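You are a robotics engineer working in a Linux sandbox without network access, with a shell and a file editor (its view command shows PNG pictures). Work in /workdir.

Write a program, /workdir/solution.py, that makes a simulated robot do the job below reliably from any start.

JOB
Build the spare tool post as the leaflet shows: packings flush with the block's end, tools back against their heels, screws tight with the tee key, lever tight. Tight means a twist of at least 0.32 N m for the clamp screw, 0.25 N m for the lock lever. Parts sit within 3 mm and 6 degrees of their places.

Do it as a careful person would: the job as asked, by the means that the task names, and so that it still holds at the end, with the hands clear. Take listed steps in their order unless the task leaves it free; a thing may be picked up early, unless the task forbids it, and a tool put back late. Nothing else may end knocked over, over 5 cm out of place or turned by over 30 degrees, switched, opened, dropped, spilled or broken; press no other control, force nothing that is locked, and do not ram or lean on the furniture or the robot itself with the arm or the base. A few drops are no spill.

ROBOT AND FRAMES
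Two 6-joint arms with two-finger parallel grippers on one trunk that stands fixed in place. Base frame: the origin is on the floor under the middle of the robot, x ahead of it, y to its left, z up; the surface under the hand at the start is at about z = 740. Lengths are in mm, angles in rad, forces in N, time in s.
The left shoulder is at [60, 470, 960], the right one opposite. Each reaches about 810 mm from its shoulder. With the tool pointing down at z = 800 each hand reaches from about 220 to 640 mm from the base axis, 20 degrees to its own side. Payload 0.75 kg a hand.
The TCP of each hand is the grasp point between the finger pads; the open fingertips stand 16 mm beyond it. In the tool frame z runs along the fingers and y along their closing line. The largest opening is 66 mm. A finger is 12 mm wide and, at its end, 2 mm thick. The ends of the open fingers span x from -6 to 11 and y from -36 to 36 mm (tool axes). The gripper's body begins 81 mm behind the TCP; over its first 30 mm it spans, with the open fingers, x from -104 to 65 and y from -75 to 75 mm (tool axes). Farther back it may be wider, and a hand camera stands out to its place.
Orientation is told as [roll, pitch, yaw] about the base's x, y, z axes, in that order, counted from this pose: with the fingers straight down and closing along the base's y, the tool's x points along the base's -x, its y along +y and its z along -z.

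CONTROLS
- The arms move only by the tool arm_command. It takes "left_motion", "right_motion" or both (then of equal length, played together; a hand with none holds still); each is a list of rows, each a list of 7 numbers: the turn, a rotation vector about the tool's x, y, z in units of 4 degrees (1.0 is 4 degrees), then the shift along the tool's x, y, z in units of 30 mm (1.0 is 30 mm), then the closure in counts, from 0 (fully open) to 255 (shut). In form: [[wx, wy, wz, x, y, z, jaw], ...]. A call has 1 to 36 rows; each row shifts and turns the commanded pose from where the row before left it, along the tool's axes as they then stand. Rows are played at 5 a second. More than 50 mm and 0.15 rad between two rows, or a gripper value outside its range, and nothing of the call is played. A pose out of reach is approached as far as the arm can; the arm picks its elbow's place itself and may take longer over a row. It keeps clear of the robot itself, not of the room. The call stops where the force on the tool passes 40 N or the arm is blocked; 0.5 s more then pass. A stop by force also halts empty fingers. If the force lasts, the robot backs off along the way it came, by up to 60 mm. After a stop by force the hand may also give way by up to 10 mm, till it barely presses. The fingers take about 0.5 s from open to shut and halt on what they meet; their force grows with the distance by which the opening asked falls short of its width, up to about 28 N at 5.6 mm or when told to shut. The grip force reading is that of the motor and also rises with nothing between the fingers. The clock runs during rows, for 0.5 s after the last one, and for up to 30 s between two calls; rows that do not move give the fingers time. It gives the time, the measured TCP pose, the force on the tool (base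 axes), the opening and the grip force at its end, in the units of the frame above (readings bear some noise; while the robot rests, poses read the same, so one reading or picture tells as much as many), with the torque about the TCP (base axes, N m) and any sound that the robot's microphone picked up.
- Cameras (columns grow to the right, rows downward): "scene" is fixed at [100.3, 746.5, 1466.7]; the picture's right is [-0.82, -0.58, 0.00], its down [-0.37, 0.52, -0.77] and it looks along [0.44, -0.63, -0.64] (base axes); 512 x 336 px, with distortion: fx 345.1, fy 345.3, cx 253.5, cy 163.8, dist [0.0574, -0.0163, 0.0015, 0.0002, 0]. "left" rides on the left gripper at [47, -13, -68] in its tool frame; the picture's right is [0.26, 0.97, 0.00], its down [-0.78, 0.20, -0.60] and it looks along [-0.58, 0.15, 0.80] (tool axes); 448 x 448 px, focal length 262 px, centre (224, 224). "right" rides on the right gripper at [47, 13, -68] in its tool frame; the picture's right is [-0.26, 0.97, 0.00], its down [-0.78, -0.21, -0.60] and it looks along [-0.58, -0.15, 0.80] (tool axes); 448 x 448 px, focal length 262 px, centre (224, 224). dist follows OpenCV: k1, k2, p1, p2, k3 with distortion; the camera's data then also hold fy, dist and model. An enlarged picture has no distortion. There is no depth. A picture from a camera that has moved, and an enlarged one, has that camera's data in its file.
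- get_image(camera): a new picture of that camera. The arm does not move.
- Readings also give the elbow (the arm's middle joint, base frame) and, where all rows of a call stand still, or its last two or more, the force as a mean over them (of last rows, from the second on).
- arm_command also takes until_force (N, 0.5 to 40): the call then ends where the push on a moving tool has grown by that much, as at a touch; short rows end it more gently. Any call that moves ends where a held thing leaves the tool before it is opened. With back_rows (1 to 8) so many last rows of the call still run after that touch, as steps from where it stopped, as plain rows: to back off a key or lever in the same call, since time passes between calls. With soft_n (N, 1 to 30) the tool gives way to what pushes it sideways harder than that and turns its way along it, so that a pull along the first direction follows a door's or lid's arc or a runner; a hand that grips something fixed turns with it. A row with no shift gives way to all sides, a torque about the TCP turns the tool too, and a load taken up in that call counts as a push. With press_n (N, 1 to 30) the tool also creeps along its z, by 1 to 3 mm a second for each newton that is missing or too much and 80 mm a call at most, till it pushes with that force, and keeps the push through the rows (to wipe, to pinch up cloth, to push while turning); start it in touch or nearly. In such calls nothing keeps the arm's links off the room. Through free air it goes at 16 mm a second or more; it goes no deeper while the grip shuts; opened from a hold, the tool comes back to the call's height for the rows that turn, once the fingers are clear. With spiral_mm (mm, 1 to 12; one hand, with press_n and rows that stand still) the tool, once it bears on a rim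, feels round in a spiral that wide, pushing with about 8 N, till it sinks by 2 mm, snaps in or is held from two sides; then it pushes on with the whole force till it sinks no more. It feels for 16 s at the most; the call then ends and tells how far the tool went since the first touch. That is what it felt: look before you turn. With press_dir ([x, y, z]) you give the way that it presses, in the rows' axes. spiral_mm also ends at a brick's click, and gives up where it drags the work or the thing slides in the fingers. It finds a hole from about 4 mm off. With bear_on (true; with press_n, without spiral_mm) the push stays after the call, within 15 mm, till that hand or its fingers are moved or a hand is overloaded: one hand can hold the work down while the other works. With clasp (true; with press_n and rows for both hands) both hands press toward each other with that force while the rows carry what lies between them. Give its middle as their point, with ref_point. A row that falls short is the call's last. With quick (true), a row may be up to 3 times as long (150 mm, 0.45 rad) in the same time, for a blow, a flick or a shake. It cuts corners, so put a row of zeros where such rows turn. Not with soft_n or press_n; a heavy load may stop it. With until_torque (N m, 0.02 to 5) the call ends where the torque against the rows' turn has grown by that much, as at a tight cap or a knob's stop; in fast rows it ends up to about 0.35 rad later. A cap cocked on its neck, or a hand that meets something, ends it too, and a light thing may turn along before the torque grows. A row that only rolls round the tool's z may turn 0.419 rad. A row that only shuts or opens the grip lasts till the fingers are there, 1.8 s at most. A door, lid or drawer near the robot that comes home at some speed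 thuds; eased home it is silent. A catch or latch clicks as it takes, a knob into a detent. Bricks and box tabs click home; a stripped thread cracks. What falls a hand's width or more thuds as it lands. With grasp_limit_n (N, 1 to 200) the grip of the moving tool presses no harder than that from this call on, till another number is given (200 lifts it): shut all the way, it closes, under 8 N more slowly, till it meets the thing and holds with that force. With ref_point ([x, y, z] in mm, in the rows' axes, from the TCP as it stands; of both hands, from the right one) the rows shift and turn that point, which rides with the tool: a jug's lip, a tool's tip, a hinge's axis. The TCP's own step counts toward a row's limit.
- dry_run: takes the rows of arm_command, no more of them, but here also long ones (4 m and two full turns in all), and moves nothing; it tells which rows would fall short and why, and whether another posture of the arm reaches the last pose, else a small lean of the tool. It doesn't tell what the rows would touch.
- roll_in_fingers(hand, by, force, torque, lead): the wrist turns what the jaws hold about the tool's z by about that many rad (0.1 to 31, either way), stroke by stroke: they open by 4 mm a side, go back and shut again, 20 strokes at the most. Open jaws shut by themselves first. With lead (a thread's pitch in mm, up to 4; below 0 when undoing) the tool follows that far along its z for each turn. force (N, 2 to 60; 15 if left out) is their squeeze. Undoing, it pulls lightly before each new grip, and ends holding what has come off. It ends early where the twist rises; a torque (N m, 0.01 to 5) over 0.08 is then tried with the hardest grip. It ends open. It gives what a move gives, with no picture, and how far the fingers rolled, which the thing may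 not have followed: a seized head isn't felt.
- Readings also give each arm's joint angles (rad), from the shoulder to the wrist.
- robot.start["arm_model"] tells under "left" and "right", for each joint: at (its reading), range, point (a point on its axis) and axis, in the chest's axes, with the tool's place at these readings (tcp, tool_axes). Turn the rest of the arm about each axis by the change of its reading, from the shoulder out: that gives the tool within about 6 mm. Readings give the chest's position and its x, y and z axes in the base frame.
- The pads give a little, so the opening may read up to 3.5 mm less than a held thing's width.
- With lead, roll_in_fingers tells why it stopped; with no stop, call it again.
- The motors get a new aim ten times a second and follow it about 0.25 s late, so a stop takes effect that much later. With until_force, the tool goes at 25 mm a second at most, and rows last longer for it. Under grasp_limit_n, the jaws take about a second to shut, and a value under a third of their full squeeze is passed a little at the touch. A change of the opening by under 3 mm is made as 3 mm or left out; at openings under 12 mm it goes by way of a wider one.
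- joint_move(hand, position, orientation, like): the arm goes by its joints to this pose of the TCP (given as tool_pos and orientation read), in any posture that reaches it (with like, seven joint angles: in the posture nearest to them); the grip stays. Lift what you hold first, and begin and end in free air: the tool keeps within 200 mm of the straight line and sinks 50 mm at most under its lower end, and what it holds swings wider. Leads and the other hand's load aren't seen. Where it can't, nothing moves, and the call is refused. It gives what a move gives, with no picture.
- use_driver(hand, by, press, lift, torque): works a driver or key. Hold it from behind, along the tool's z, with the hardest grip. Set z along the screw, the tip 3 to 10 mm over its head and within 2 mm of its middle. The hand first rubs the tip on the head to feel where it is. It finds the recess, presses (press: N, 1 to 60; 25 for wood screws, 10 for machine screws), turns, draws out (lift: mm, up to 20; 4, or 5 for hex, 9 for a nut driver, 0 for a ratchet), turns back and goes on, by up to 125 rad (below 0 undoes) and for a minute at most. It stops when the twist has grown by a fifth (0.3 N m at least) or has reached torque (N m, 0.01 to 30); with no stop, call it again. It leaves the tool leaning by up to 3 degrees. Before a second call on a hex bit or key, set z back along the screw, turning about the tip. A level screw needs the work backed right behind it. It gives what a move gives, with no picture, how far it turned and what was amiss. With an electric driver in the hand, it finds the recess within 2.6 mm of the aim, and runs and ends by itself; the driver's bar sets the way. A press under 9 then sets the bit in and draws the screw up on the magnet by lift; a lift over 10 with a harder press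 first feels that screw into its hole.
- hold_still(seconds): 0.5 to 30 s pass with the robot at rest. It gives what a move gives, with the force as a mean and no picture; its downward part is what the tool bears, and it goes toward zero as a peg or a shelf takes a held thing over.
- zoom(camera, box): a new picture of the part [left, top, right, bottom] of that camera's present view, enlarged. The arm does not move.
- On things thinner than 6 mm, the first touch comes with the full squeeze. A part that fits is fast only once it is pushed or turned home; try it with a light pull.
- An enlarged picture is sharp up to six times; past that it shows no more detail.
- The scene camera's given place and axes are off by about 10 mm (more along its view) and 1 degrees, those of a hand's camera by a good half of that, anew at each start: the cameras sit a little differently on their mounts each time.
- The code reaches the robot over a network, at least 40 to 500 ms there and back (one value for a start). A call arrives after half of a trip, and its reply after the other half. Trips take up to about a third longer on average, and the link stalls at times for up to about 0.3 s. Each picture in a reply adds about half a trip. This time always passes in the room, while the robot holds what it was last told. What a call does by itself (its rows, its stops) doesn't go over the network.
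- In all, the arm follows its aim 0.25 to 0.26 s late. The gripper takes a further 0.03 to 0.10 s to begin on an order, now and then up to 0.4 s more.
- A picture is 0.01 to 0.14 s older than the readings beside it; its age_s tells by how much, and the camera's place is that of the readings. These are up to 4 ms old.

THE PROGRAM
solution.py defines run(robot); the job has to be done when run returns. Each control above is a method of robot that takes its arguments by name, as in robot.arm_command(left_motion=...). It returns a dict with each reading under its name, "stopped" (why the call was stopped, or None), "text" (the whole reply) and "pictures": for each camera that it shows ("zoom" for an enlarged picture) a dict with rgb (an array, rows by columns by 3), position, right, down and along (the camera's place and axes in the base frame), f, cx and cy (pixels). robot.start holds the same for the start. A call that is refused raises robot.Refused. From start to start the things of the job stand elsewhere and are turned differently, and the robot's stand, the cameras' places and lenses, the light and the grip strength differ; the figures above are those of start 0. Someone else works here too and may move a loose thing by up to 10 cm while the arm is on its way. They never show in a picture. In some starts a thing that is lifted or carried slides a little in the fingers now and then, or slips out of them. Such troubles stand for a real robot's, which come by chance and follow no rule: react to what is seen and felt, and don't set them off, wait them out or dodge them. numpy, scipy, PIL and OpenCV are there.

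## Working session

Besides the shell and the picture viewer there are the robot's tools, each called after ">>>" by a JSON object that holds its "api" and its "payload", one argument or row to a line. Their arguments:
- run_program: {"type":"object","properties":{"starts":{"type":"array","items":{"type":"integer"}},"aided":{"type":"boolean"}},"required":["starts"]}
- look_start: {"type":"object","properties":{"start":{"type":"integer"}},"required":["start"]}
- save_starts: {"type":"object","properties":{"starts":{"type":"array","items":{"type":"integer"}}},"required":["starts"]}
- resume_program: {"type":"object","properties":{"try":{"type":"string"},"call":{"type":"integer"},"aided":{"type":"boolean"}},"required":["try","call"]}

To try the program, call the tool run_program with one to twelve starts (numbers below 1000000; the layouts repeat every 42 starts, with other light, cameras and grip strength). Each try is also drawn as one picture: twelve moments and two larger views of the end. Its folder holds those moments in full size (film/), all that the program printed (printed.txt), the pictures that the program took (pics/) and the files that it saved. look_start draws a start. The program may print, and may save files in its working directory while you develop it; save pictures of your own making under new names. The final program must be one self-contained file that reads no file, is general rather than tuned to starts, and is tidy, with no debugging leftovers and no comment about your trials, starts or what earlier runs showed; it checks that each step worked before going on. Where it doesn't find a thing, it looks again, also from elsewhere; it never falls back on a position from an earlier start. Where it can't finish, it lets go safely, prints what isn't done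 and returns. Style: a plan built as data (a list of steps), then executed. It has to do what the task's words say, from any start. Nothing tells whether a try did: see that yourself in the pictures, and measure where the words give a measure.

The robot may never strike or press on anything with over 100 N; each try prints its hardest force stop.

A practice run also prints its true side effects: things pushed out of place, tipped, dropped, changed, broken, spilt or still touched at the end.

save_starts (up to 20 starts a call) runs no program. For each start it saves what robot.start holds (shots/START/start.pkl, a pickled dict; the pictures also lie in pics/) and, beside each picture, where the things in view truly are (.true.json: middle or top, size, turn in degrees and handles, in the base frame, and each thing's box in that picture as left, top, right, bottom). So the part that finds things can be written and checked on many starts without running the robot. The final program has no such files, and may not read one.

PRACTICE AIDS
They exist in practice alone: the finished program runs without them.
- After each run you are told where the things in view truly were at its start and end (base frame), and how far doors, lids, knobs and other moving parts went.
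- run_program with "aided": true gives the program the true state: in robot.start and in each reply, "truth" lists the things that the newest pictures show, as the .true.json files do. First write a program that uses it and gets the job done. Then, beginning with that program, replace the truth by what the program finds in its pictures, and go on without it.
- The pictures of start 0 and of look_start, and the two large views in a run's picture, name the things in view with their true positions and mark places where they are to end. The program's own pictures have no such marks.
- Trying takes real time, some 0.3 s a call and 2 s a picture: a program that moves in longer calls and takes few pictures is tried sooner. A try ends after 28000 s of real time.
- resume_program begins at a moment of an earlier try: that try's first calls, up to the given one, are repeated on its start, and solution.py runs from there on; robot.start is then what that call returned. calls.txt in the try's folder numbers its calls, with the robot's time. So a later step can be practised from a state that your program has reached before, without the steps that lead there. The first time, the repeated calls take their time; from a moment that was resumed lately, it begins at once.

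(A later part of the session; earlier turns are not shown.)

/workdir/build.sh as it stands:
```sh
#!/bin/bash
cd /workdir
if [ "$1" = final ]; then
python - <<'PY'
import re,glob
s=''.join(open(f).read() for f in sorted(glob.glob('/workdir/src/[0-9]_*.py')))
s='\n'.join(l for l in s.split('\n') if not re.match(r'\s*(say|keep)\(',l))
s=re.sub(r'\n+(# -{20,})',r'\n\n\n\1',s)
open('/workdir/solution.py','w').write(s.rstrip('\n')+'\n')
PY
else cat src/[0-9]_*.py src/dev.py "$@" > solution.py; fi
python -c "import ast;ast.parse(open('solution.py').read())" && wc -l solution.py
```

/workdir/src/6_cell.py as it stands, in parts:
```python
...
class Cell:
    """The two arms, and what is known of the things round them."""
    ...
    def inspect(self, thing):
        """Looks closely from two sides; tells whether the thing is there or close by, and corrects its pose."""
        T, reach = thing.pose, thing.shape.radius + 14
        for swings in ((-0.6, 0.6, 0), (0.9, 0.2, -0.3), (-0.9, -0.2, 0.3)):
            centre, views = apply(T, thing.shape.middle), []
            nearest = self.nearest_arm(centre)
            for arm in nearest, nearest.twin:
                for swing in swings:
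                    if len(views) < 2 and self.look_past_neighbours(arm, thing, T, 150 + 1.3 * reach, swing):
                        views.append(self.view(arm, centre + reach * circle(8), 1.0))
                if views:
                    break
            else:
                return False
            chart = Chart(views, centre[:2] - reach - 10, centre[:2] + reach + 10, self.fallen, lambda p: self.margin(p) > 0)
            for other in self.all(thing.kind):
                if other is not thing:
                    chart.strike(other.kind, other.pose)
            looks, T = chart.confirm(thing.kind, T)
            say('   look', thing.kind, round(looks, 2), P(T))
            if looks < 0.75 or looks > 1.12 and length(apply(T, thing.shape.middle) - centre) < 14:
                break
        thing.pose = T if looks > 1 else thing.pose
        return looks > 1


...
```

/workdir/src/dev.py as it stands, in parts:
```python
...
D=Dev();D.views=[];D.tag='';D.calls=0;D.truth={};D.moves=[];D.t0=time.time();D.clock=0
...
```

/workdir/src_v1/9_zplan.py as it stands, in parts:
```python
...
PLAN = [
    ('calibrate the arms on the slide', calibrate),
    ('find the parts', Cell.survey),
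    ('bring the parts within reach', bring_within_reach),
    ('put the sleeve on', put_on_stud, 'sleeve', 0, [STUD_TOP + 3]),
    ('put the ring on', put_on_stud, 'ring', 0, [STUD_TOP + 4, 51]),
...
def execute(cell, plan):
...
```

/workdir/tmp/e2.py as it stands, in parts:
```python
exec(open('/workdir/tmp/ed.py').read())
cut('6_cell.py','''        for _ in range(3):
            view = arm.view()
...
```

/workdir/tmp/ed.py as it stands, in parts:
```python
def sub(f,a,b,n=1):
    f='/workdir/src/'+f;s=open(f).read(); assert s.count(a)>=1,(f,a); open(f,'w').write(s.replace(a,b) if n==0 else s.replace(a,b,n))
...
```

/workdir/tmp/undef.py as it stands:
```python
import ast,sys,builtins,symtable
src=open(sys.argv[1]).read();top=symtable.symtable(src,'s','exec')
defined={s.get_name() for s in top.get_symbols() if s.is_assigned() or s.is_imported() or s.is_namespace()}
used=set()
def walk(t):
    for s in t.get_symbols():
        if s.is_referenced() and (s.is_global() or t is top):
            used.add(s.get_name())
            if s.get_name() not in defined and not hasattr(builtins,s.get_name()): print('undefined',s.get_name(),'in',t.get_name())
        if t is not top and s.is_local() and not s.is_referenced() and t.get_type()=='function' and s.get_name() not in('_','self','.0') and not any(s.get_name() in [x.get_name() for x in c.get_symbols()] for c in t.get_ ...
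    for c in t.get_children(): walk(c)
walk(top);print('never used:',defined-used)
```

```bash
cd /workdir && cat runs/071_start33/printed.txt; grep -n -i "stop" runs/071_start33/calls.txt | cut -c1-300 | head -20; head -5 runs/071_start33/calls.txt | cut -c1-300
```

```text
0 s: calibrate the arms on the slide
97 s: find the parts
178 s: bring the parts within reach
178 s: put the sleeve on
259 s: put the ring on
347 s: put the block on
421 s: put packing 1 in
543 s: put packing 2 in
    the left arm was stopped: stopped in row 1 (left hand): the force on the tool passed its limit at 40 N (the readings are from after the stop); the commanded pose is now the measured one
    the left arm was stopped: stopped in row 4 (left hand): the force on the tool passed its limit at 41 N (the readings are from after the stop); the commanded pose is now the measured one
773 s: put tool 1 in
912 s: put tool 2 in
1015 s: run screw 1 down
1270 s: run screw 2 down
1564 s: run screw 3 down
1924 s: run screw 4 down
    no screw is found
    no screw is found
    no screw is found
    no screw is found
    no screw is found
    no screw is found
Not done: run screw 4 down; check slot 1; check slot 2; look at the socket of screw 1; look at the socket of screw 2; look at the socket of screw 3; look at the socket of screw 4; tighten screw 1; tighten screw 2; tighten screw 3; tighten screw 4; put the key back; square the block; put the collar on; put the washer on; run the lever down; tighten the lever; take the hands away
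1 2.1 s joint_move
2 2.2 s get_image
3 6.3 s arm_command
4 8.6 s joint_move
5 8.8 s get_image
```

```bash
cd /workdir && cat src/5_arm.py; cat tmp/pm.py
```

```text
# ---------------------------------------------------------------- the arms

SIDES = {'left': -1, 'right': 1}
RANGES = np.array([[-3.0, 3.0], [-1.7, 1.21], [0.64, 2.9], [-2.9, 2.9], [0.2, 2.1], [-2.95, 2.95]])
STOPS = np.array([[-3.03, 3.03], [-1.8, 1.21], [0.61, 3.08], [-3.03, 3.03], [0.1, 2.18], [-3.03, 3.03]])
READING_OFFSETS = np.array([0, -1.4, 0.9, 0, -0.2, 0]) / 1000
DROOP = np.array([0, 54, 16, 40, 40, 0]) / 1e6
YIELD = np.array([0, 6, 2, 16, 16, 16]) / 1e6
FRICTION = np.array([2, 10.5, 6.5, 3, 4, 2.5]) / 1000
TRUNK_FRONT, TRUNK_TOP = 182, 843
ARM_WEIGHT, LIFTING_MOMENT = 9.0, 7330.0
UPPER_ARM, CROOK = np.hypot(60, 300), np.arctan2(60, 300)


def shoulder(side):
    return np.array([60, -470 * SIDES[side], 960.0])


def links(side, q):
    s = SIDES[side]
    steps = [at(*shoulder(side)) @ rz(s * q[0]), ry(q[1]), at(60, 0, 300) @ ry(q[2]),
             at(z=300) @ rz(s * q[3]), ry(q[4]), rz(s * q[5]) @ at(z=200)]
    return np.array(list(itertools.accumulate(steps, np.matmul)))


def forward(side, q):
    return links(side, q)[-1]


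def jacobian(side, q, point=(0, 0, 0)):
    """How the tool turns, and a point of the tool frame moves, with each joint."""
    L = links(side, q)
    axes = np.where(np.array([1, 0, 0, 1, 0, 1])[:, None], SIDES[side] * L[:, :3, 2], L[:, :3, 1])
    return np.concatenate([axes.T, np.cross(axes, apply(L[-1], point) - L[:, :3, 3]).T])


def elbow_angle(side, T):
    """The elbow's angle at one tool pose or many; a pose that is too far gives a straight elbow."""
    reach = length(T[..., :3, 3] - 200 * T[..., :3, 2] - shoulder(side))
    return CROOK + np.arccos(np.clip((reach ** 2 - UPPER_ARM ** 2 - 300 ** 2) / (600 * UPPER_ARM), -1, 1))


def inverse(side, T):
    """The joint angles of one tool pose or many."""
    s, wrist = SIDES[side], (T[..., :3, 3] - 200 * T[..., :3, 2] - shoulder(side)).T
    bend = elbow_angle(side, T) - CROOK
    lift = np.arctan2(np.hypot(*wrist[:2]), wrist[2]) - np.arctan2(300 * np.sin(bend), UPPER_ARM + 300 * np.cos(bend))
    forearm = Rotation.from_euler('ZY', np.transpose([heading(wrist), lift + bend]))
    x, y, z = (forearm.inv().as_matrix() @ T[..., :3, :3]).T
    return np.transpose([s * heading(wrist), lift - CROOK, bend + CROOK, s * heading(z),
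                         np.arccos(np.clip(z[2], -1, 1)), s * np.arctan2(y[2], -x[2])])


def trunk_gap(T):
    """The gap between the gripper, at one pose or many, and the robot's trunk."""
    poses, skin = T.reshape(-1, 4, 4), gripper_shape(OPEN).skin[0][::12]
    gaps, near = np.full(len(poses), 100.0), poses[:, 0, 3] - 200 * poses[:, 0, 2].clip(0) < TRUNK_FRONT + 170
    x, z = (poses[near, k, :3] @ skin.T + poses[near, k, 3:] for k in (0, 2))
    gaps[near] = np.maximum(x - TRUNK_FRONT, z - TRUNK_TOP).min(1)
    return gaps.reshape(T.shape[:-2])


def leverage(side, q):
    """The lever of the hand's weight about each joint."""
    return jacobian(side, q, (0, 0, -100))[5]


def camera_pose(picture):
    axes = np.stack([picture['right'], picture['down'], picture['along']], 1)
    return pose(Rotation.from_matrix(axes).as_matrix(), picture['position'])


class Arm:
    """One arm.  It leads each joint's command by that joint's droop and friction."""

    def __init__(self, robot, side, fallen):
        self.robot, self.side, self.fallen, self.twin = robot, side, fallen, None
        self.errors = np.zeros(14)
        self.lead, self.band = np.zeros(6), np.zeros(6)
        self.jaw, self.held, self.grasp, self.width = 0.0, None, None, 0.0
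        self.command, self.rows, self.goal, self.directions = None, [], None, None
        self.jolted, self.way_out = False, None
        self.read(robot.start)
        self.lens = inv(forward(side, self.q)) @ camera_pose(robot.start['pictures'][side])

    def read(self, reply):
        side, self.reply = self.side, reply
        told = pose(Rotation.from_euler('xyz', reply[side + '_orientation']).as_matrix() @ ry(np.pi)[:3, :3],
                    reply[side + '_tool_pos'])
        q = np.delete(reply[side + '_joint angles'], 2) + READING_OFFSETS
        J, trust = jacobian(side, q), belief(0.06, 0.12)
        self.q = q + np.linalg.solve(J.T @ trust @ J + np.eye(6) / 0.0007 ** 2, J.T @ trust @ gap(told, forward(side, q)))
        self.opening = reply[side + '_opening']

    def true_pose(self, q, errors=None):
        """Where the fingers truly are at these readings: joint offsets, sag, and the fingers' seat."""
        e = self.errors if errors is None else errors
        sag = np.array([0, e[6], e[7], 0, 0, 0]) * leverage(self.side, q) / 500
        return forward(self.side, q + e[:6] + sag) @ twist(e[8:])

    @property
    def pose(self):
        return self.true_pose(self.q)

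    def joints(self, T):
        """The readings at which the fingers truly are at T."""
        q = inverse(self.side, T @ inv(twist(self.errors[8:]))) - self.errors[:6]
        return q - np.array([0, *self.errors[6:8], 0, 0, 0]) * leverage(self.side, q) / 500

    def leeway(self, T):
        """How far the joints are from the ends of their ranges, and from the trunk, at one tool pose or many."""
        q = inverse(self.side, T) - self.errors[:6]
        return np.minimum(np.minimum(q - RANGES[:, 0], RANGES[:, 1] - q).min(-1), trunk_gap(T) / 400)

    def clearance(self, T, opening, points):
        """The gap that the hand and its load leave to the table and to the points, with the tool at T."""
        load = room(self.held.shape, T @ self.held.in_hand, points) if self.held else np.inf
        return min(load, room(gripper_shape(round(opening)), T, points))

    def azimuth(self, point):
        return heading(np.subtract(point[:2], shoulder(self.side)[:2]))

    def balls(self, q):
        """Balls that cover the forearm and the hand: their centres and radii."""
        L = links(self.side, q)
        forearm = np.c_[np.linspace(L[2, :3, 3], L[3, :3, 3], 6), np.full(6, 50)]
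        return np.concatenate([forearm, np.c_[apply(L[-1], HAND_BALLS[:, :3]), HAND_BALLS[:, 3]]])

    def aim(self, q, directions):
        """The commanded pose that holds the joints at q while they turn in these directions."""
        droop = DROOP * leverage(self.side, q)
        if self.held:
            centre = apply(self.held.in_hand, self.held.shape.middle)
            droop += YIELD * WEIGHTS.get(self.held.kind, 0.5) * jacobian(self.side, q, centre)[5]
        friction = FRICTION + 0.42 * abs(droop) + self.band
        return forward(self.side, np.clip(q + droop + self.lead + directions * friction, *STOPS.T))

    def queue(self, *poses):
        """Adds the rows that lead to these commanded poses."""
        for T in poses:
            for piece in between(self.command, T, 48, 0.145):
                d = gap(inv(self.command) @ piece, np.eye(4))
                self.rows.append([*d[:3] / (4 * DEG), *d[3:] / 30, self.jaw])
                self.command = piece

    def trace(self, path):
        """Adds the rows that run through these joint readings."""
        path = np.array([self.goal if self.rows else self.q, *path])
        if abs(np.diff(path, axis=0)).max() > 1.0:
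            raise Trouble(f'the {self.side} wrist would have to swing round')
        pieces = [np.linspace(a, b, int(abs(b - a).max() / 0.2) + 2)[1:] for a, b in zip(path, path[1:])]
        path = np.concatenate([path[:1], *pieces])
        directions = np.clip(np.diff(path, axis=0) / 0.0004, -1, 1)
        self.queue(*[self.aim(q, d) for q, d in zip(path, [directions[0], *directions])])
        self.goal, self.directions = path[-1], directions[-1]

    def send(self, **options):
        """Plays the rows."""
        rows, self.rows = self.rows, []
        for k in range(0, len(rows), 36):
            self.read(self.robot.arm_command(**{self.side + '_motion': rows[k:k + 36]}, **options))
            self.twin.read(self.reply)
            if why := self.reply['stopped'] or 'out of reach' in self.reply['text'] and 'a pose is out of reach':
                self.command, self.jolted = forward(self.side, self.q), True
                self.resync()
                raise (Slip if 'left the tool' in why else Stop)(f'the {self.side} arm was stopped: {why}')

    def follow(self, path, free=True):
        """Runs through joint readings and rests in the middle of the friction's band, where nothing creeps."""
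        for _ in range(3):
            self.trace(path)
            self.queue(self.command, self.command, self.aim(self.goal, 0))
            try:
                self.send()
                break
            except Slip:
                self.check_hold()
                path = path[length(path - self.q).argmin():]
        if free and abs(self.goal - self.q).max() > 0.06:
            self.jolted = True
            raise Trouble(f'the {self.side} arm does not get where it is sent')
        if free:
            short = np.clip(self.goal - self.q, -0.012, 0.012)
            self.lead = np.clip(self.lead + 0.25 * short * abs(self.directions), -0.02, 0.02)
            self.band = np.clip(self.band + 0.06 * short * self.directions, -0.003, 0.004)

    def arrive(self, path):
        """Follows a path through free air to a pose that the hand can come back to."""
        self.way_out = None
        self.follow(path)
        if abs(self.lead).max() > 0.008:
            self.resync()
        self.way_out = self.pose

    def line(self, *poses, step=15.0, turn=0.1):
        """Joint readings on straight lines through true poses, from where the rows end."""
        first = self.true_pose(self.goal) if self.rows else self.pose
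        return [self.joints(T) for A, B in zip([first, *poses], poses) for T in between(A, B, step, turn)]

    def glide(self, *poses, step=15.0, turn=0.1, free=True):
        self.follow(self.line(*poses, step=step, turn=turn), free)

    def yielding(self, point):
        """The step of the command that presses a point of the tool 1 mm straight down on what bears it."""
        J = jacobian(self.side, self.q, point)
        step = J @ (YIELD * J[5])
        return -step / step[5]

    def twist_about(self, point):
        """The twist on the tool, in N m, about the vertical through a point."""
        force, torque = (self.reply[self.side + name] for name in ('_contact_force', '_ft_torque'))
        return torque[2] + np.cross(self.pose[:3, 3] - point, force)[2] / 1000

    def check_hold(self):
        if self.held and not -4.5 < self.opening - self.width < 4:
            lost, self.held = self.held, None
            self.fallen.add(lost.kind)
            raise Slip(f'the {lost.kind} is not in the fingers')

    def roll(self, angle):
        """Adds rows that turn only the last joint."""
        n = int(abs(angle) / 0.36) + 1
        self.rows += [[0, 0, angle / n / (4 * DEG), 0, 0, 0, self.jaw] for _ in range(n + 1)]
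        self.rows[-1][2], self.command = 0, self.command @ rz(angle)

    def settle(self, T, point=TIP, sideways=0.6, height=1.0, tries=5, free=True):
        """Small corrections, with as few of the large joints as will do, until a tool point is in place."""
        learned = self.lead, self.band
        for _ in range(tries):
            error = gap(T @ at(*point), self.pose @ at(*point))
            if length(error[3:5]) < sideways and abs(error[5]) < height and length(error[:3]) < 0.8 * DEG:
                break
            J, trust = jacobian(self.side, self.q, point), belief(0.4, (sideways / 2, sideways / 2, height / 2))
            choices = []
            for moving in itertools.product((0, 1), repeat=3):
                K = J * [*moving, 1, 1, 1]
                step = np.linalg.solve(K.T @ trust @ K + np.eye(6) / 0.02 ** 2, K.T @ trust @ error)
                left = error - K @ step
                choices.append((left @ trust @ left + 3 * sum(moving), step))
            self.follow([self.q + min(choices, key=lambda c: c[0])[1]], free)
        if length(gap(T @ at(*point), self.pose @ at(*point))[3:]) > 3.5:
            self.lead, self.band = learned

    def set_jaw(self, opening):
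        """Takes effect with the next move."""
        self.jaw = float(np.clip(255 * (1 - opening / OPEN), 0, 255))

    def grip(self, opening, **options):
        self.set_jaw(opening)
        self.queue(self.command, self.command)
        self.send(**options)

    def wake(self, T):
        """Sets the commanded pose anew, by a move of the joints."""
        q = self.joints(T)
        command = self.aim(q - self.lead, 0)
        angles = Rotation.from_matrix((command @ ry(np.pi))[:3, :3]).as_euler('xyz')
        self.read(self.robot.joint_move(hand=self.side, position=command[:3, 3], orientation=angles,
                                        like=np.insert(q, 2, 0)))
        self.command, self.lead, self.jolted = command, np.zeros(6), False

    def resync(self):
        """Makes the commanded pose known again; its reckoning is lost at a stop, and drifts with many rows."""
        with contextlib.suppress(self.robot.Refused):
            self.wake(self.pose)

    def looking(self, point, distance, azimuth, tilt, roll=0.0, pixel=(0, -0.3)):
        """The tool pose that shows a point in the part of the picture that the fingers leave free."""
        camera = tool_axes(azimuth, tilt, roll) @ self.lens
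        return pose(camera, point - distance * unit(camera[:3, :3] @ [*pixel, 1])) @ inv(self.lens)

    def sight(self, T, points, placed=()):
        """Which points the camera shows with the tool at T, past the fingers, their load and the (shape, pose) pairs."""
        camera, load = T @ self.lens, [(self.held.shape, T @ self.held.in_hand)] if self.held else []
        x, y, z = apply(inv(camera), points).T
        seen = np.maximum(abs(x), abs(y)) < 0.8 * z
        for shape, U in [(finger_shape(round(self.opening)), T), *load, *placed]:
            seen[seen] = ~shape.hides(apply(inv(U), camera[:3, 3]), apply(inv(U), points[seen]))
        return seen

    def view(self, points=None, margin=1.25):
        """A new picture, enlarged round the points if there are any."""
        box = None
        if points is not None:
            P = apply(inv(self.pose @ self.lens), points)
            u = np.clip(224 + 262.3 * P[:, :2] / np.maximum(P[:, 2:], 10), 0, 448)
            size = int(np.clip(margin * np.ptp(u, axis=0).max() + 8, 76, 448))
            corner = np.clip((u.min(0) + u.max(0) - size) / 2, 0, 448 - size).astype(int).tolist()
            box = corner + [c + size for c in corner] if size < 400 else None
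        reply = self.robot.zoom(camera=self.side, box=box) if box else self.robot.get_image(camera=self.side)
        picture = reply['pictures']['zoom' if box else self.side]
        view = View(picture, self.pose @ self.lens, [(finger_shape(round(self.opening)), self.pose)])
        view.arm, view.q = self, self.q.copy()
        return view

import sys,glob,cv2,numpy as np
run=sys.argv[1];ims=[]
for c in sys.argv[2:]:
    fs=glob.glob(f'/workdir/runs/{run}/pics/{int(c):03d}_*.png')
    for f in fs:
        im=cv2.imread(f);im=np.uint8(255*(im/255)**.7);im=cv2.resize(im,(330,330));cv2.putText(im,f.split('/')[-1],(3,14),0,.45,(0,255,255));ims.append(im)
C=4
while len(ims)%C: ims.append(ims[0]*0)
cv2.imwrite('/workdir/tmp/m.png',np.vstack([np.hstack(ims[k:k+C]) for k in range(0,len(ims),C)]))
```

```bash
cd /workdir && python - <<'E'
import sys; sys.path.insert(0,'tmp')
from ed import *
sub('6_cell.py',"""        thing.pose = T if looks > 1 else thing.pose
        return looks > 1
""","""        thing.pose = T if looks > 0.95 else thing.pose
        return looks > 0.95
""")
E
cat > exp/pk.py <<'E'
def experiment(robot):
    D.cap=1500
    execute(Cell(robot), PLAN[:8])
E
./build.sh exp/pk.py; sed -n 1,111p src/dev.py; awk '$2>535 && $2<780' runs/071_start33/calls.txt | awk '{printf "%s:%s:%s ", $1,$2,substr($4,1,3)}'
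```

```text
2835 solution.py

import pickle,time,sys,os,traceback
np.set_printoptions(precision=2,suppress=True,linewidth=200)
class Dev: pass
D=Dev();D.views=[];D.tag='';D.calls=0;D.truth={};D.moves=[];D.t0=time.time();D.clock=0
D.cap=1e9
class Cap(BaseException): pass
class Spy:
    Refused=None
    def __init__(s,r): s.r=r;s.start=r.start;s.Refused=r.Refused
    def __getattr__(s,n):
        f=getattr(s.r,n)
        def g(**k):
            D.calls+=1;r=f(**k);D.last=r;D.clock=r.get('clock',D.clock)
            if D.clock>D.cap: raise Cap()
            if r.get('stopped'): say('   !!',n,r['stopped'])
            if 'sound' in r.get('text','').lower() or 'heard' in r.get('text','').lower(): say('   SOUND',[l for l in r['text'].split('\n') if 'sound' in l.lower() or 'heard' in l.lower()])
            return r
        return g
def spool(b):
    with open('views.bin','ab') as f: k=f.tell();f.write(b.tobytes())
    return k,len(b)
_view=Arm.view
def _v(self,*a,**k):
    v=_view(self,*a,**k);v.log=dict(at=spool(cv2.imencode('.png',v.rgb)[1]),f=v.f,c=v.centre+.5,camera=v.camera.copy(),tag=D.tag,call=D.calls,side=self.side,q=self.q.copy(),pose=self.pose,opening=self.opening,truth=D.last.get('truth'),fits=[],lens=self.lens.copy());D.views.append(v.log);return v
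Arm.view=_v
_refine=refine
def kind_of(sh): return next((k for k,v in SHAPES.items() if v is sh),None)
def refine(shape,start,prior,views,*a,**k):
    f=_refine(shape,start,prior,views,*a,**k)
    for v in views:
        if hasattr(v,'log'): v.log['fits'].append((kind_of(shape),f.pose,f.score,f.points,start,v.camera.copy()))
    return f
def P(T): return f"[{T[0,3]:.1f} {T[1,3]:.1f} {T[2,3]:.1f} | "+' '.join(f'{a:.1f}' for a in Rotation.from_matrix(T[:3,:3]).as_euler('xyz',degrees=True))+']'
def G(A,B): g=gap(A,B);return f"(rot {g[:3]/DEG} mm {g[3:]})"
D.out=None
def say(*a):
    if D.out is None: D.out=open('log.txt','w')
    print(f'{D.calls:4d} {D.clock:5.0f}s',*a,file=D.out,flush=True)
def dump():
    pickle.dump(D.views,open('log.pkl','wb'));pickle.dump(D.moves,open('moves.pkl','wb'));say('real',round(time.time()-D.t0),'cpu',round(time.process_time()))
def state_of(c):
    T=c.things;ix=lambda t:None if t is None else T.index(t)
    return dict(things=[dict(t.__dict__) for t in T],arms=[{**{k:v for k,v in a.__dict__.items() if k not in('robot','reply','held','twin')},'held':ix(a.held)} for a in c.arms],extra={k:v for k,v in c.__dict__.items() if k not in('robot','arms','slide','things','sightings','watch','fitted')},fitted={k:ix(v) for k,v in c.fitted.items()})
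def keep(c,name):
    pickle.dump(dict(state_of(c),call=D.calls),open(f'state_{name}.pkl','wb'));say('== kept',name)
def restore(robot,s):
    c=Cell.__new__(Cell);c.robot=robot;c.things=[Thing(**t) for t in s['things']];c.slide=c.things[0];c.sightings=[];c.arms=[];c.__dict__.update(s['extra']);c.fitted={k:c.things[v] for k,v in s.get("fitted",{}).items()};c.__dict__.setdefault("sockets",{});c.__dict__.setdefault("fallen",set())
    if getattr(c,'edge',None) is None and getattr(c,'table',None) is not None:
        c.edge=ConvexHull(c.table[:,:2]).equations-[0,0,24]
    for a in s['arms']:
        A=Arm.__new__(Arm);A.jolted=False;A.way_out=None;A.__dict__.update(a);A.robot=robot;A.fallen=c.fallen;A.rows=[];A.held=None if a['held'] is None else c.things[a['held']];c.arms.append(A)
    c.arms[0].twin,c.arms[1].twin=c.arms[::-1]
    D.calls=s['call'];return c
def run(robot):
    robot=Spy(robot)
    try: experiment(robot)
    except Exception: say(traceback.format_exc())
    except Cap: say('CAP',traceback.format_exc());print('capped')
    dump()

_follow=Arm.follow
def _f(self,path,*a,**k):
    q0=self.q.copy();lead=self.lead.copy();band=self.band.copy()
    try: _follow(self,path,*a,**k)
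    finally: D.moves.append(dict(side=self.side,tag=D.tag,call=D.calls,q0=q0,path=np.array(path),q=self.q.copy(),lead=lead,band=band,cmd=inverse(self.side,self.command),W=np.r_[self.reply[self.side+'_ft_torque'],self.reply[self.side+'_contact_force']]))
Arm.follow=_f

def traced(name,info=None):
    f=globals()[name]
    def g(*a,**k):
        old=D.tag;D.tag=name
        try: r=f(*a,**k)
        finally: D.tag=old
        if info: say(' ',name,info(r,*a))
        return r
    globals()[name]=g
traced('take',lambda a,c,s,i,g:f"{s.thing.kind} {a.side} skew {s.skew/DEG:.0f} moved {G(s.thing.pose,s.choice(i,g))} opening {a.opening} of {a.width} tilt {180-lean(a.pose)/DEG:.0f} score {D.views[-1]['fits'][-1][2]:.2f}")
traced('set_down',lambda r,c,a,T:P(T));traced('gauge',lambda r,c,a,t,*b:[[(f[0],round(f[2],2),f[3]) for f in v['fits']] for v in D.views[-2:]])
_insp=Cell.inspect
def _i(s,t):
    old=D.tag;D.tag='inspect';p=t.pose;r=_insp(s,t);D.tag=old;say('  inspect',t.kind,r,P(t.pose),G(t.pose,p));return r
Cell.inspect=_i
def resume(robot,run,name):
    s=pickle.load(open(f'/workdir/runs/{run}/state_{name}.pkl','rb'))
    old='fitted' in s['things'][0]
    if old: s['things'][0]['mounted']=s['things'][0].pop('fitted')
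    c=restore(robot,s)
    if old:
        c.things+=[Thing(k,T) for k,T in pickle.load(open(f'/workdir/tmp/found{run.split("start")[1]}.pkl','rb'))]
        c.table=c.slide.pose[:3,3]+np.array([(x,y,-53.6) for x in range(-200,300,12) for y in range(-590,550,12)])
    for a in c.arms: a.reply=robot.start
    return c
def shots(c,arm,pt,r,tag):
    D.tag=tag
    return [c.view(a,pt+r*np.r_[np.eye(3),-np.eye(3)],1.0) for a in (arm,arm.twin)]
def tr(name,near,r=14):
    T=[t for v in D.views[-2:] for t in (v['truth'] or []) if name in t['name'] and length(np.subtract(t['centre'][:2],near[:2]))<r and t['centre'][2]>795]
    return (T[-1]['centre'],T[-1]['yaw'],T[-1]['tilt']) if T else None
def FT(a): return a.reply[a.side+'_contact_force'],a.reply[a.side+'_ft_torque']
def ktr(near=None):
    T=[t for t in D.views[-1]['truth'] or [] if 'tee key' in t['name'] or ('clamp' in t['name'] and t['centre'][2]>800 and (near is None or length(np.subtract(t['centre'][:2],near[:2]))<8)) or 'slotted' in t['name']]
    return ' '.join(f"{t['name'][-5:]}{[int(v) for v in t['centre']]}y{t['yaw']:.0f}t{t['tilt']}" for t in T)
def parts():
    T=D.views[-1]['truth'] or [];b=[t for t in T if 'tool block' in t['name']]
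    if not b: return None
    b=b[0];B=at(*b['centre'])@rz((wrap((b['yaw']-90)*DEG,np.pi)));row=[]
    for n in ('packing','lathe tool'):
        for t in sorted([t for t in T if n in t['name'] and 'rest' not in t['name'] and length(np.subtract(t['centre'],b['centre']))<45],key=lambda t:-t['centre'][1]):
            row.append(apply(inv(B),t['centre'])[:2].round(1).tolist())
    return b['yaw'],b['tilt'],row
248:537.6:arm 249:542.9:arm 250:543.0:zoo 251:543.3:zoo 252:548.0:arm 253:548.1:zoo 254:553.4:arm 255:553.6:zoo 256:564.3:arm 257:564.5:zoo 258:566.0:arm 259:568.5:arm 260:570.2:arm 261:571.9:arm 262:573.7:arm 263:575.4:arm 264:577.1:arm 265:578.8:arm 266:580.5:arm 267:581.5:arm 268:582.4:joi 269:583.5:arm 270:586.6:arm 271:587.7:arm 272:592.8:arm 273:598.3:arm 274:601.6:arm 275:601.8:zoo 276:607.0:arm 277:607.2:zoo 278:618.2:arm 279:618.4:zoo 280:619.9:arm 281:622.4:arm 282:624.1:arm 283:625.8:arm 284:627.5:arm 285:629.2:arm 286:630.9:arm 287:632.3:arm 288:633.2:joi 289:634.3:arm 290:637.4:arm 291:638.5:arm 292:643.6:arm 293:645.4:arm 294:648.7:arm 295:648.9:zoo 296:654.1:arm 297:654.3:zoo 298:668.6:arm 299:668.8:zoo 300:670.3:arm 301:672.8:arm 302:674.5:arm 303:676.2:arm 304:677.4:arm 305:680.2:arm 306:688.5:arm 307:690.2:arm 308:695.6:arm 309:695.8:zoo 310:696.1:zoo 311:698.5:arm 312:700.2:arm 313:701.9:arm 314:703.6:arm 315:705.3:arm 316:707.0:arm 317:708.7:arm 318:710.4:arm 319:712.1:arm 320:713.8:arm 321:715.5:arm 322:717.2:arm 323:718.9:arm 324:720.6:arm 325:722.3:arm 326:724.0:arm 327:724.2:zoo 328:724.5:zoo 329:726.6:arm 330:728.3:arm 331:730.0:arm 332:731.9:arm 333:733.2:arm 334:735.9:arm 335:740.2:arm 336:744.4:arm 337:747.7:arm 338:747.9:zoo 339:748.2:zoo 340:754.2:arm 341:758.2:arm 342:763.2:arm 343:763.4:zoo 344:763.7:zoo 345:766.2:arm 346:768.0:arm 347:771.3:arm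 348:773.2:arm 349:773.4:zoo 350:773.6:zoo 351:776.4:arm 
```

>>> {"api": "run_program", "payload": {
  "starts": [33]
}}

```text
start 33: the program ran to its end; ended at 747 s after 336 calls; force stops 0; side effects: none; picture: runs/074_start33/film.png
truly, at the start (base frame, mm): bronze pivot sleeve middle [640.0, 247.0, 764.0], turned 139.0 degrees; seating ring middle [673.0, 476.0, 744.0], turned 101.0 degrees; slotted tool block middle [422.0, 332.0, 761.0], turned -69.0 degrees; heeled packing middle [299.0, 430.0, 748.0], turned 10.0 degrees; green lathe tool middle [426.0, 485.0, 746.0], turned -171.0 degrees; heeled packing middle [335.0, 337.0, 748.0], turned 176.0 degrees; green lathe tool middle [576.0, 407.0, 746.0], turned 152.0 degrees; tall post collar middle [561.0, 122.0, 754.0], turned 17.0 degrees; brass thrust washer middle [501.0, -94.0, 762.0], turned -100.0 degrees; clamp screw middle [384.0, -45.0, 745.0], turned 103.0 degrees; clamp screw middle [341.0, -60.0, 745.0], turned 116.0 degrees; clamp screw middle [327.0, -206.0, 761.0], turned -83.0 degrees; clamp screw middle [359.0, -261.0, 745.0], turned 144.0 degrees; lock lever middle [598.0, -101.0, 751.0], turned 27.0 degrees; red tee key middle [427.0, -256.0, 799.0], turned -112.0 degrees; screw block middle [324.0, -184.0, 751.0], turned -83.0 degrees
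truly, at the end (base frame, mm): bronze pivot sleeve middle [460.0, 130.0, 818.0], turned 83.0 degrees; seating ring middle [460.0, 130.0, 798.0], turned -89.0 degrees; slotted tool block middle [460.0, 130.0, 823.0], turned -89.0 degrees; heeled packing middle [474.0, 109.0, 820.0], turned 93.0 degrees; green lathe tool middle [426.0, 485.0, 746.0], turned -171.0 degrees; heeled packing middle [447.0, 150.0, 820.0], turned -89.0 degrees; green lathe tool middle [576.0, 407.0, 746.0], turned 152.0 degrees; tall post collar middle [561.0, 122.0, 754.0], turned 17.0 degrees; brass thrust washer middle [501.0, -94.0, 762.0], turned -100.0 degrees; clamp screw middle [384.0, -45.0, 745.0], turned 103.0 degrees; lock lever middle [598.0, -101.0, 751.0], turned 27.0 degrees; washer peg middle [501.0, -94.0, 752.0], turned -100.0 degrees; red tee key middle [427.0, -256.0, 799.0], turned -112.0 degrees; screw block middle [324.0, -184.0, 751.0], turned -83.0 degrees; key block middle [427.0, -256.0, 757.0], turned -112.0 degrees; tool post leaflet middle [801.0, 143.0, 873.0], turned -86.0 degrees
0 s: calibrate the arms on the slide
97 s: find the parts
214 s: bring the parts within reach
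214 s: put the sleeve on
303 s: put the ring on
398 s: put the block on
474 s: put packing 1 in
589 s: put packing 2 in
The tool post is built.
```

```bash
cd /workdir && W=200 ./L 074 | sed -n '/packing 2 in/,$p' | cut -c1-220; ls runs/071_start33/pics | sed -n 95,125p | tr '\n' ' '
```

```text
 266 589s ##### put packing 2 in
 270 599s look packing 1.74 [305.1 425.5 740.4 | 0.9 -0.5 100.0]
 270 599s inspect packing True [305.1 425.5 740.4 | 0.9 -0.5 100.0] (rot [-0.67 3.97 0.02] mm [-0.22 -0.15 0.21])
 283 631s take packing left skew 0 moved (rot [-0.17 0.18 -0.2] mm [0.13 0.29 -1.02]) opening 10.8 of 12 tilt 7 score 0.84
 292 661s lined packing [-0.28 -0.89 -0.05] [-0.78 10.78 5.34] left [0.35 0.09 0.27]
 299 670s lined packing [0.75 -0.8 0.65] [0.55 -0.2 -0.25] left [-0.57 -0.39 -0.88]
 302 675s step 17 14.5 (rot [-0.16 0.04 -0.1] mm [0.36 -0.68 0.62])
 303 677s step 17 11 (rot [0.42 0.49 0.25] mm [0.4 -0.17 0.24])
 306 682s step 17 7.5 (rot [0.61 -0.49 0.11] mm [0.64 1.01 -0.04])
 309 687s step 17 4 (rot [0.39 -0.38 0.03] mm [0.63 0.92 2.46])
 311 687s inside (rot [0.24 -0.36 -0.08] mm [0.45 -2.34 2.49])
 321 715s off packing 1 [17.02 -0.02 0.18] None
 321 715s off packing 1 [17.02 -0.02 0.18] None
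 336 746s off packing 1 [-0.04 0.84 0.58] None
 336 746s real 472 cpu 87
1020_right.json 1020_right.png 1022_right.json 1022_right.png 1025_zoom.json 1025_zoom.png 1027_zoom.json 1027_zoom.png 1029_zoom.json 1029_zoom.png 1031_zoom.json 1031_zoom.png 1033_zoom.json 1033_zoom.png 1035_zoom.json 1035_zoom.png 1037_zoom.json 1037_zoom.png 1039_zoom.json 1039_zoom.png 103_zoom.json 103_zoom.png 1041_zoom.json 1041_zoom.png 1043_zoom.json 1043_zoom.png 1045_zoom.json 1045_zoom.png 1047_zoom.json 1047_zoom.png 1049_zoom.json 
```

```bash
cd /workdir && ls runs/071_start33/pics/*.png | sed 's/.*\///' | sort -n | awk -F_ '$1>225 && $1<320' | tr '\n' ' '; python tmp/pm.py 071_start33 $(ls runs/071_start33/pics/*.png | sed 's/.*\///' | sort -n | awk -F_ '$1>245 && $1<305{print $1}' | head -12)
```

```text
227_zoom.png 230_zoom.png 239_zoom.png 240_zoom.png 244_zoom.png 245_zoom.png 251_zoom.png 252_zoom.png 257_zoom.png 258_zoom.png 279_zoom.png 280_zoom.png 290_zoom.png 291_zoom.png 293_zoom.png 296_zoom.png 298_zoom.png 317_zoom.png 319_zoom.png 
```

View /workdir/tmp/m.png

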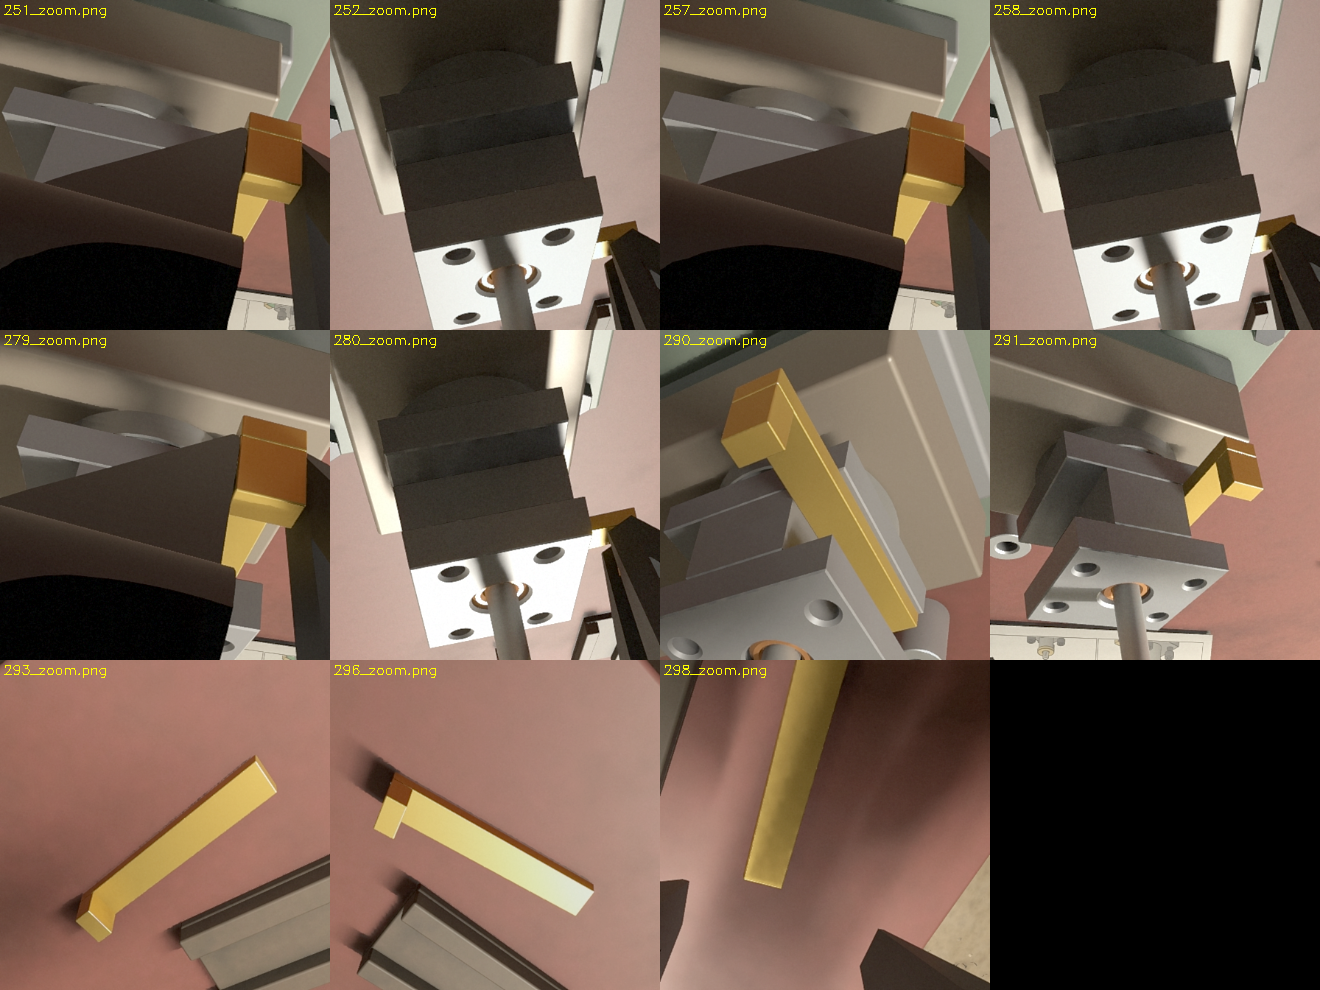

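```bash
cd /workdir && python tmp/pm.py 071_start33 $(ls runs/071_start33/pics/*.png | sed 's/.*\///' | sort -n | awk -F_ '$1>297 && $1<380{print $1}' | head -8); cat runs/071_start33/pics/298_zoom.json; ls runs/071_start33/film
```

```text
{"position": [310.0, 434.4, 870.5], "right": [-0.9217, -0.3805, 0.0754], "down": [-0.2885, 0.8023, 0.5225], "along": [-0.2593, 0.4598, -0.8493], "f": 551.8, "cx": 117.8, "cy": 471.1, "age_s": 0.02}00_0s.png
01_87s.png
02_217s.png
03_421s.png
04_808s.png
05_1108s.png
06_1690s.png
07_2320s.png
08_3010s.png
09_3522s.png
10_4116s.png
11_4593s.png
```

View /workdir/tmp/m.png

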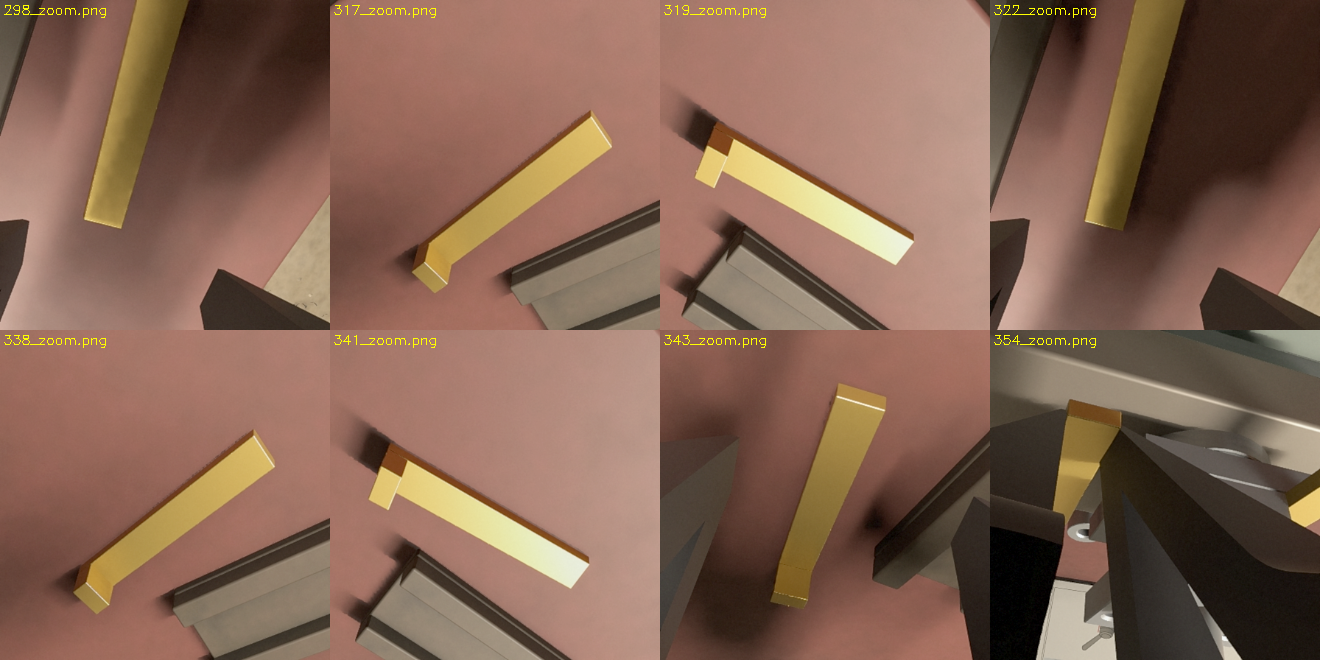

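```bash
cd /workdir && ./build.sh final && python tmp/undef.py solution.py | grep -v ^unused; awk 'length>130' solution.py | wc -l; grep -n "say(\|keep(\|D\.\b" solution.py | head; cp solution.py final_v2.py; rm -rf src_v2; cp -r src src_v2; df -h /workdir | tail -1
```

```text
2685 solution.py
never used: {'run', 'tighten', 'seen', 'put_in_screw'}
0
/dev/vda        252G   13G   69G  16% /
```

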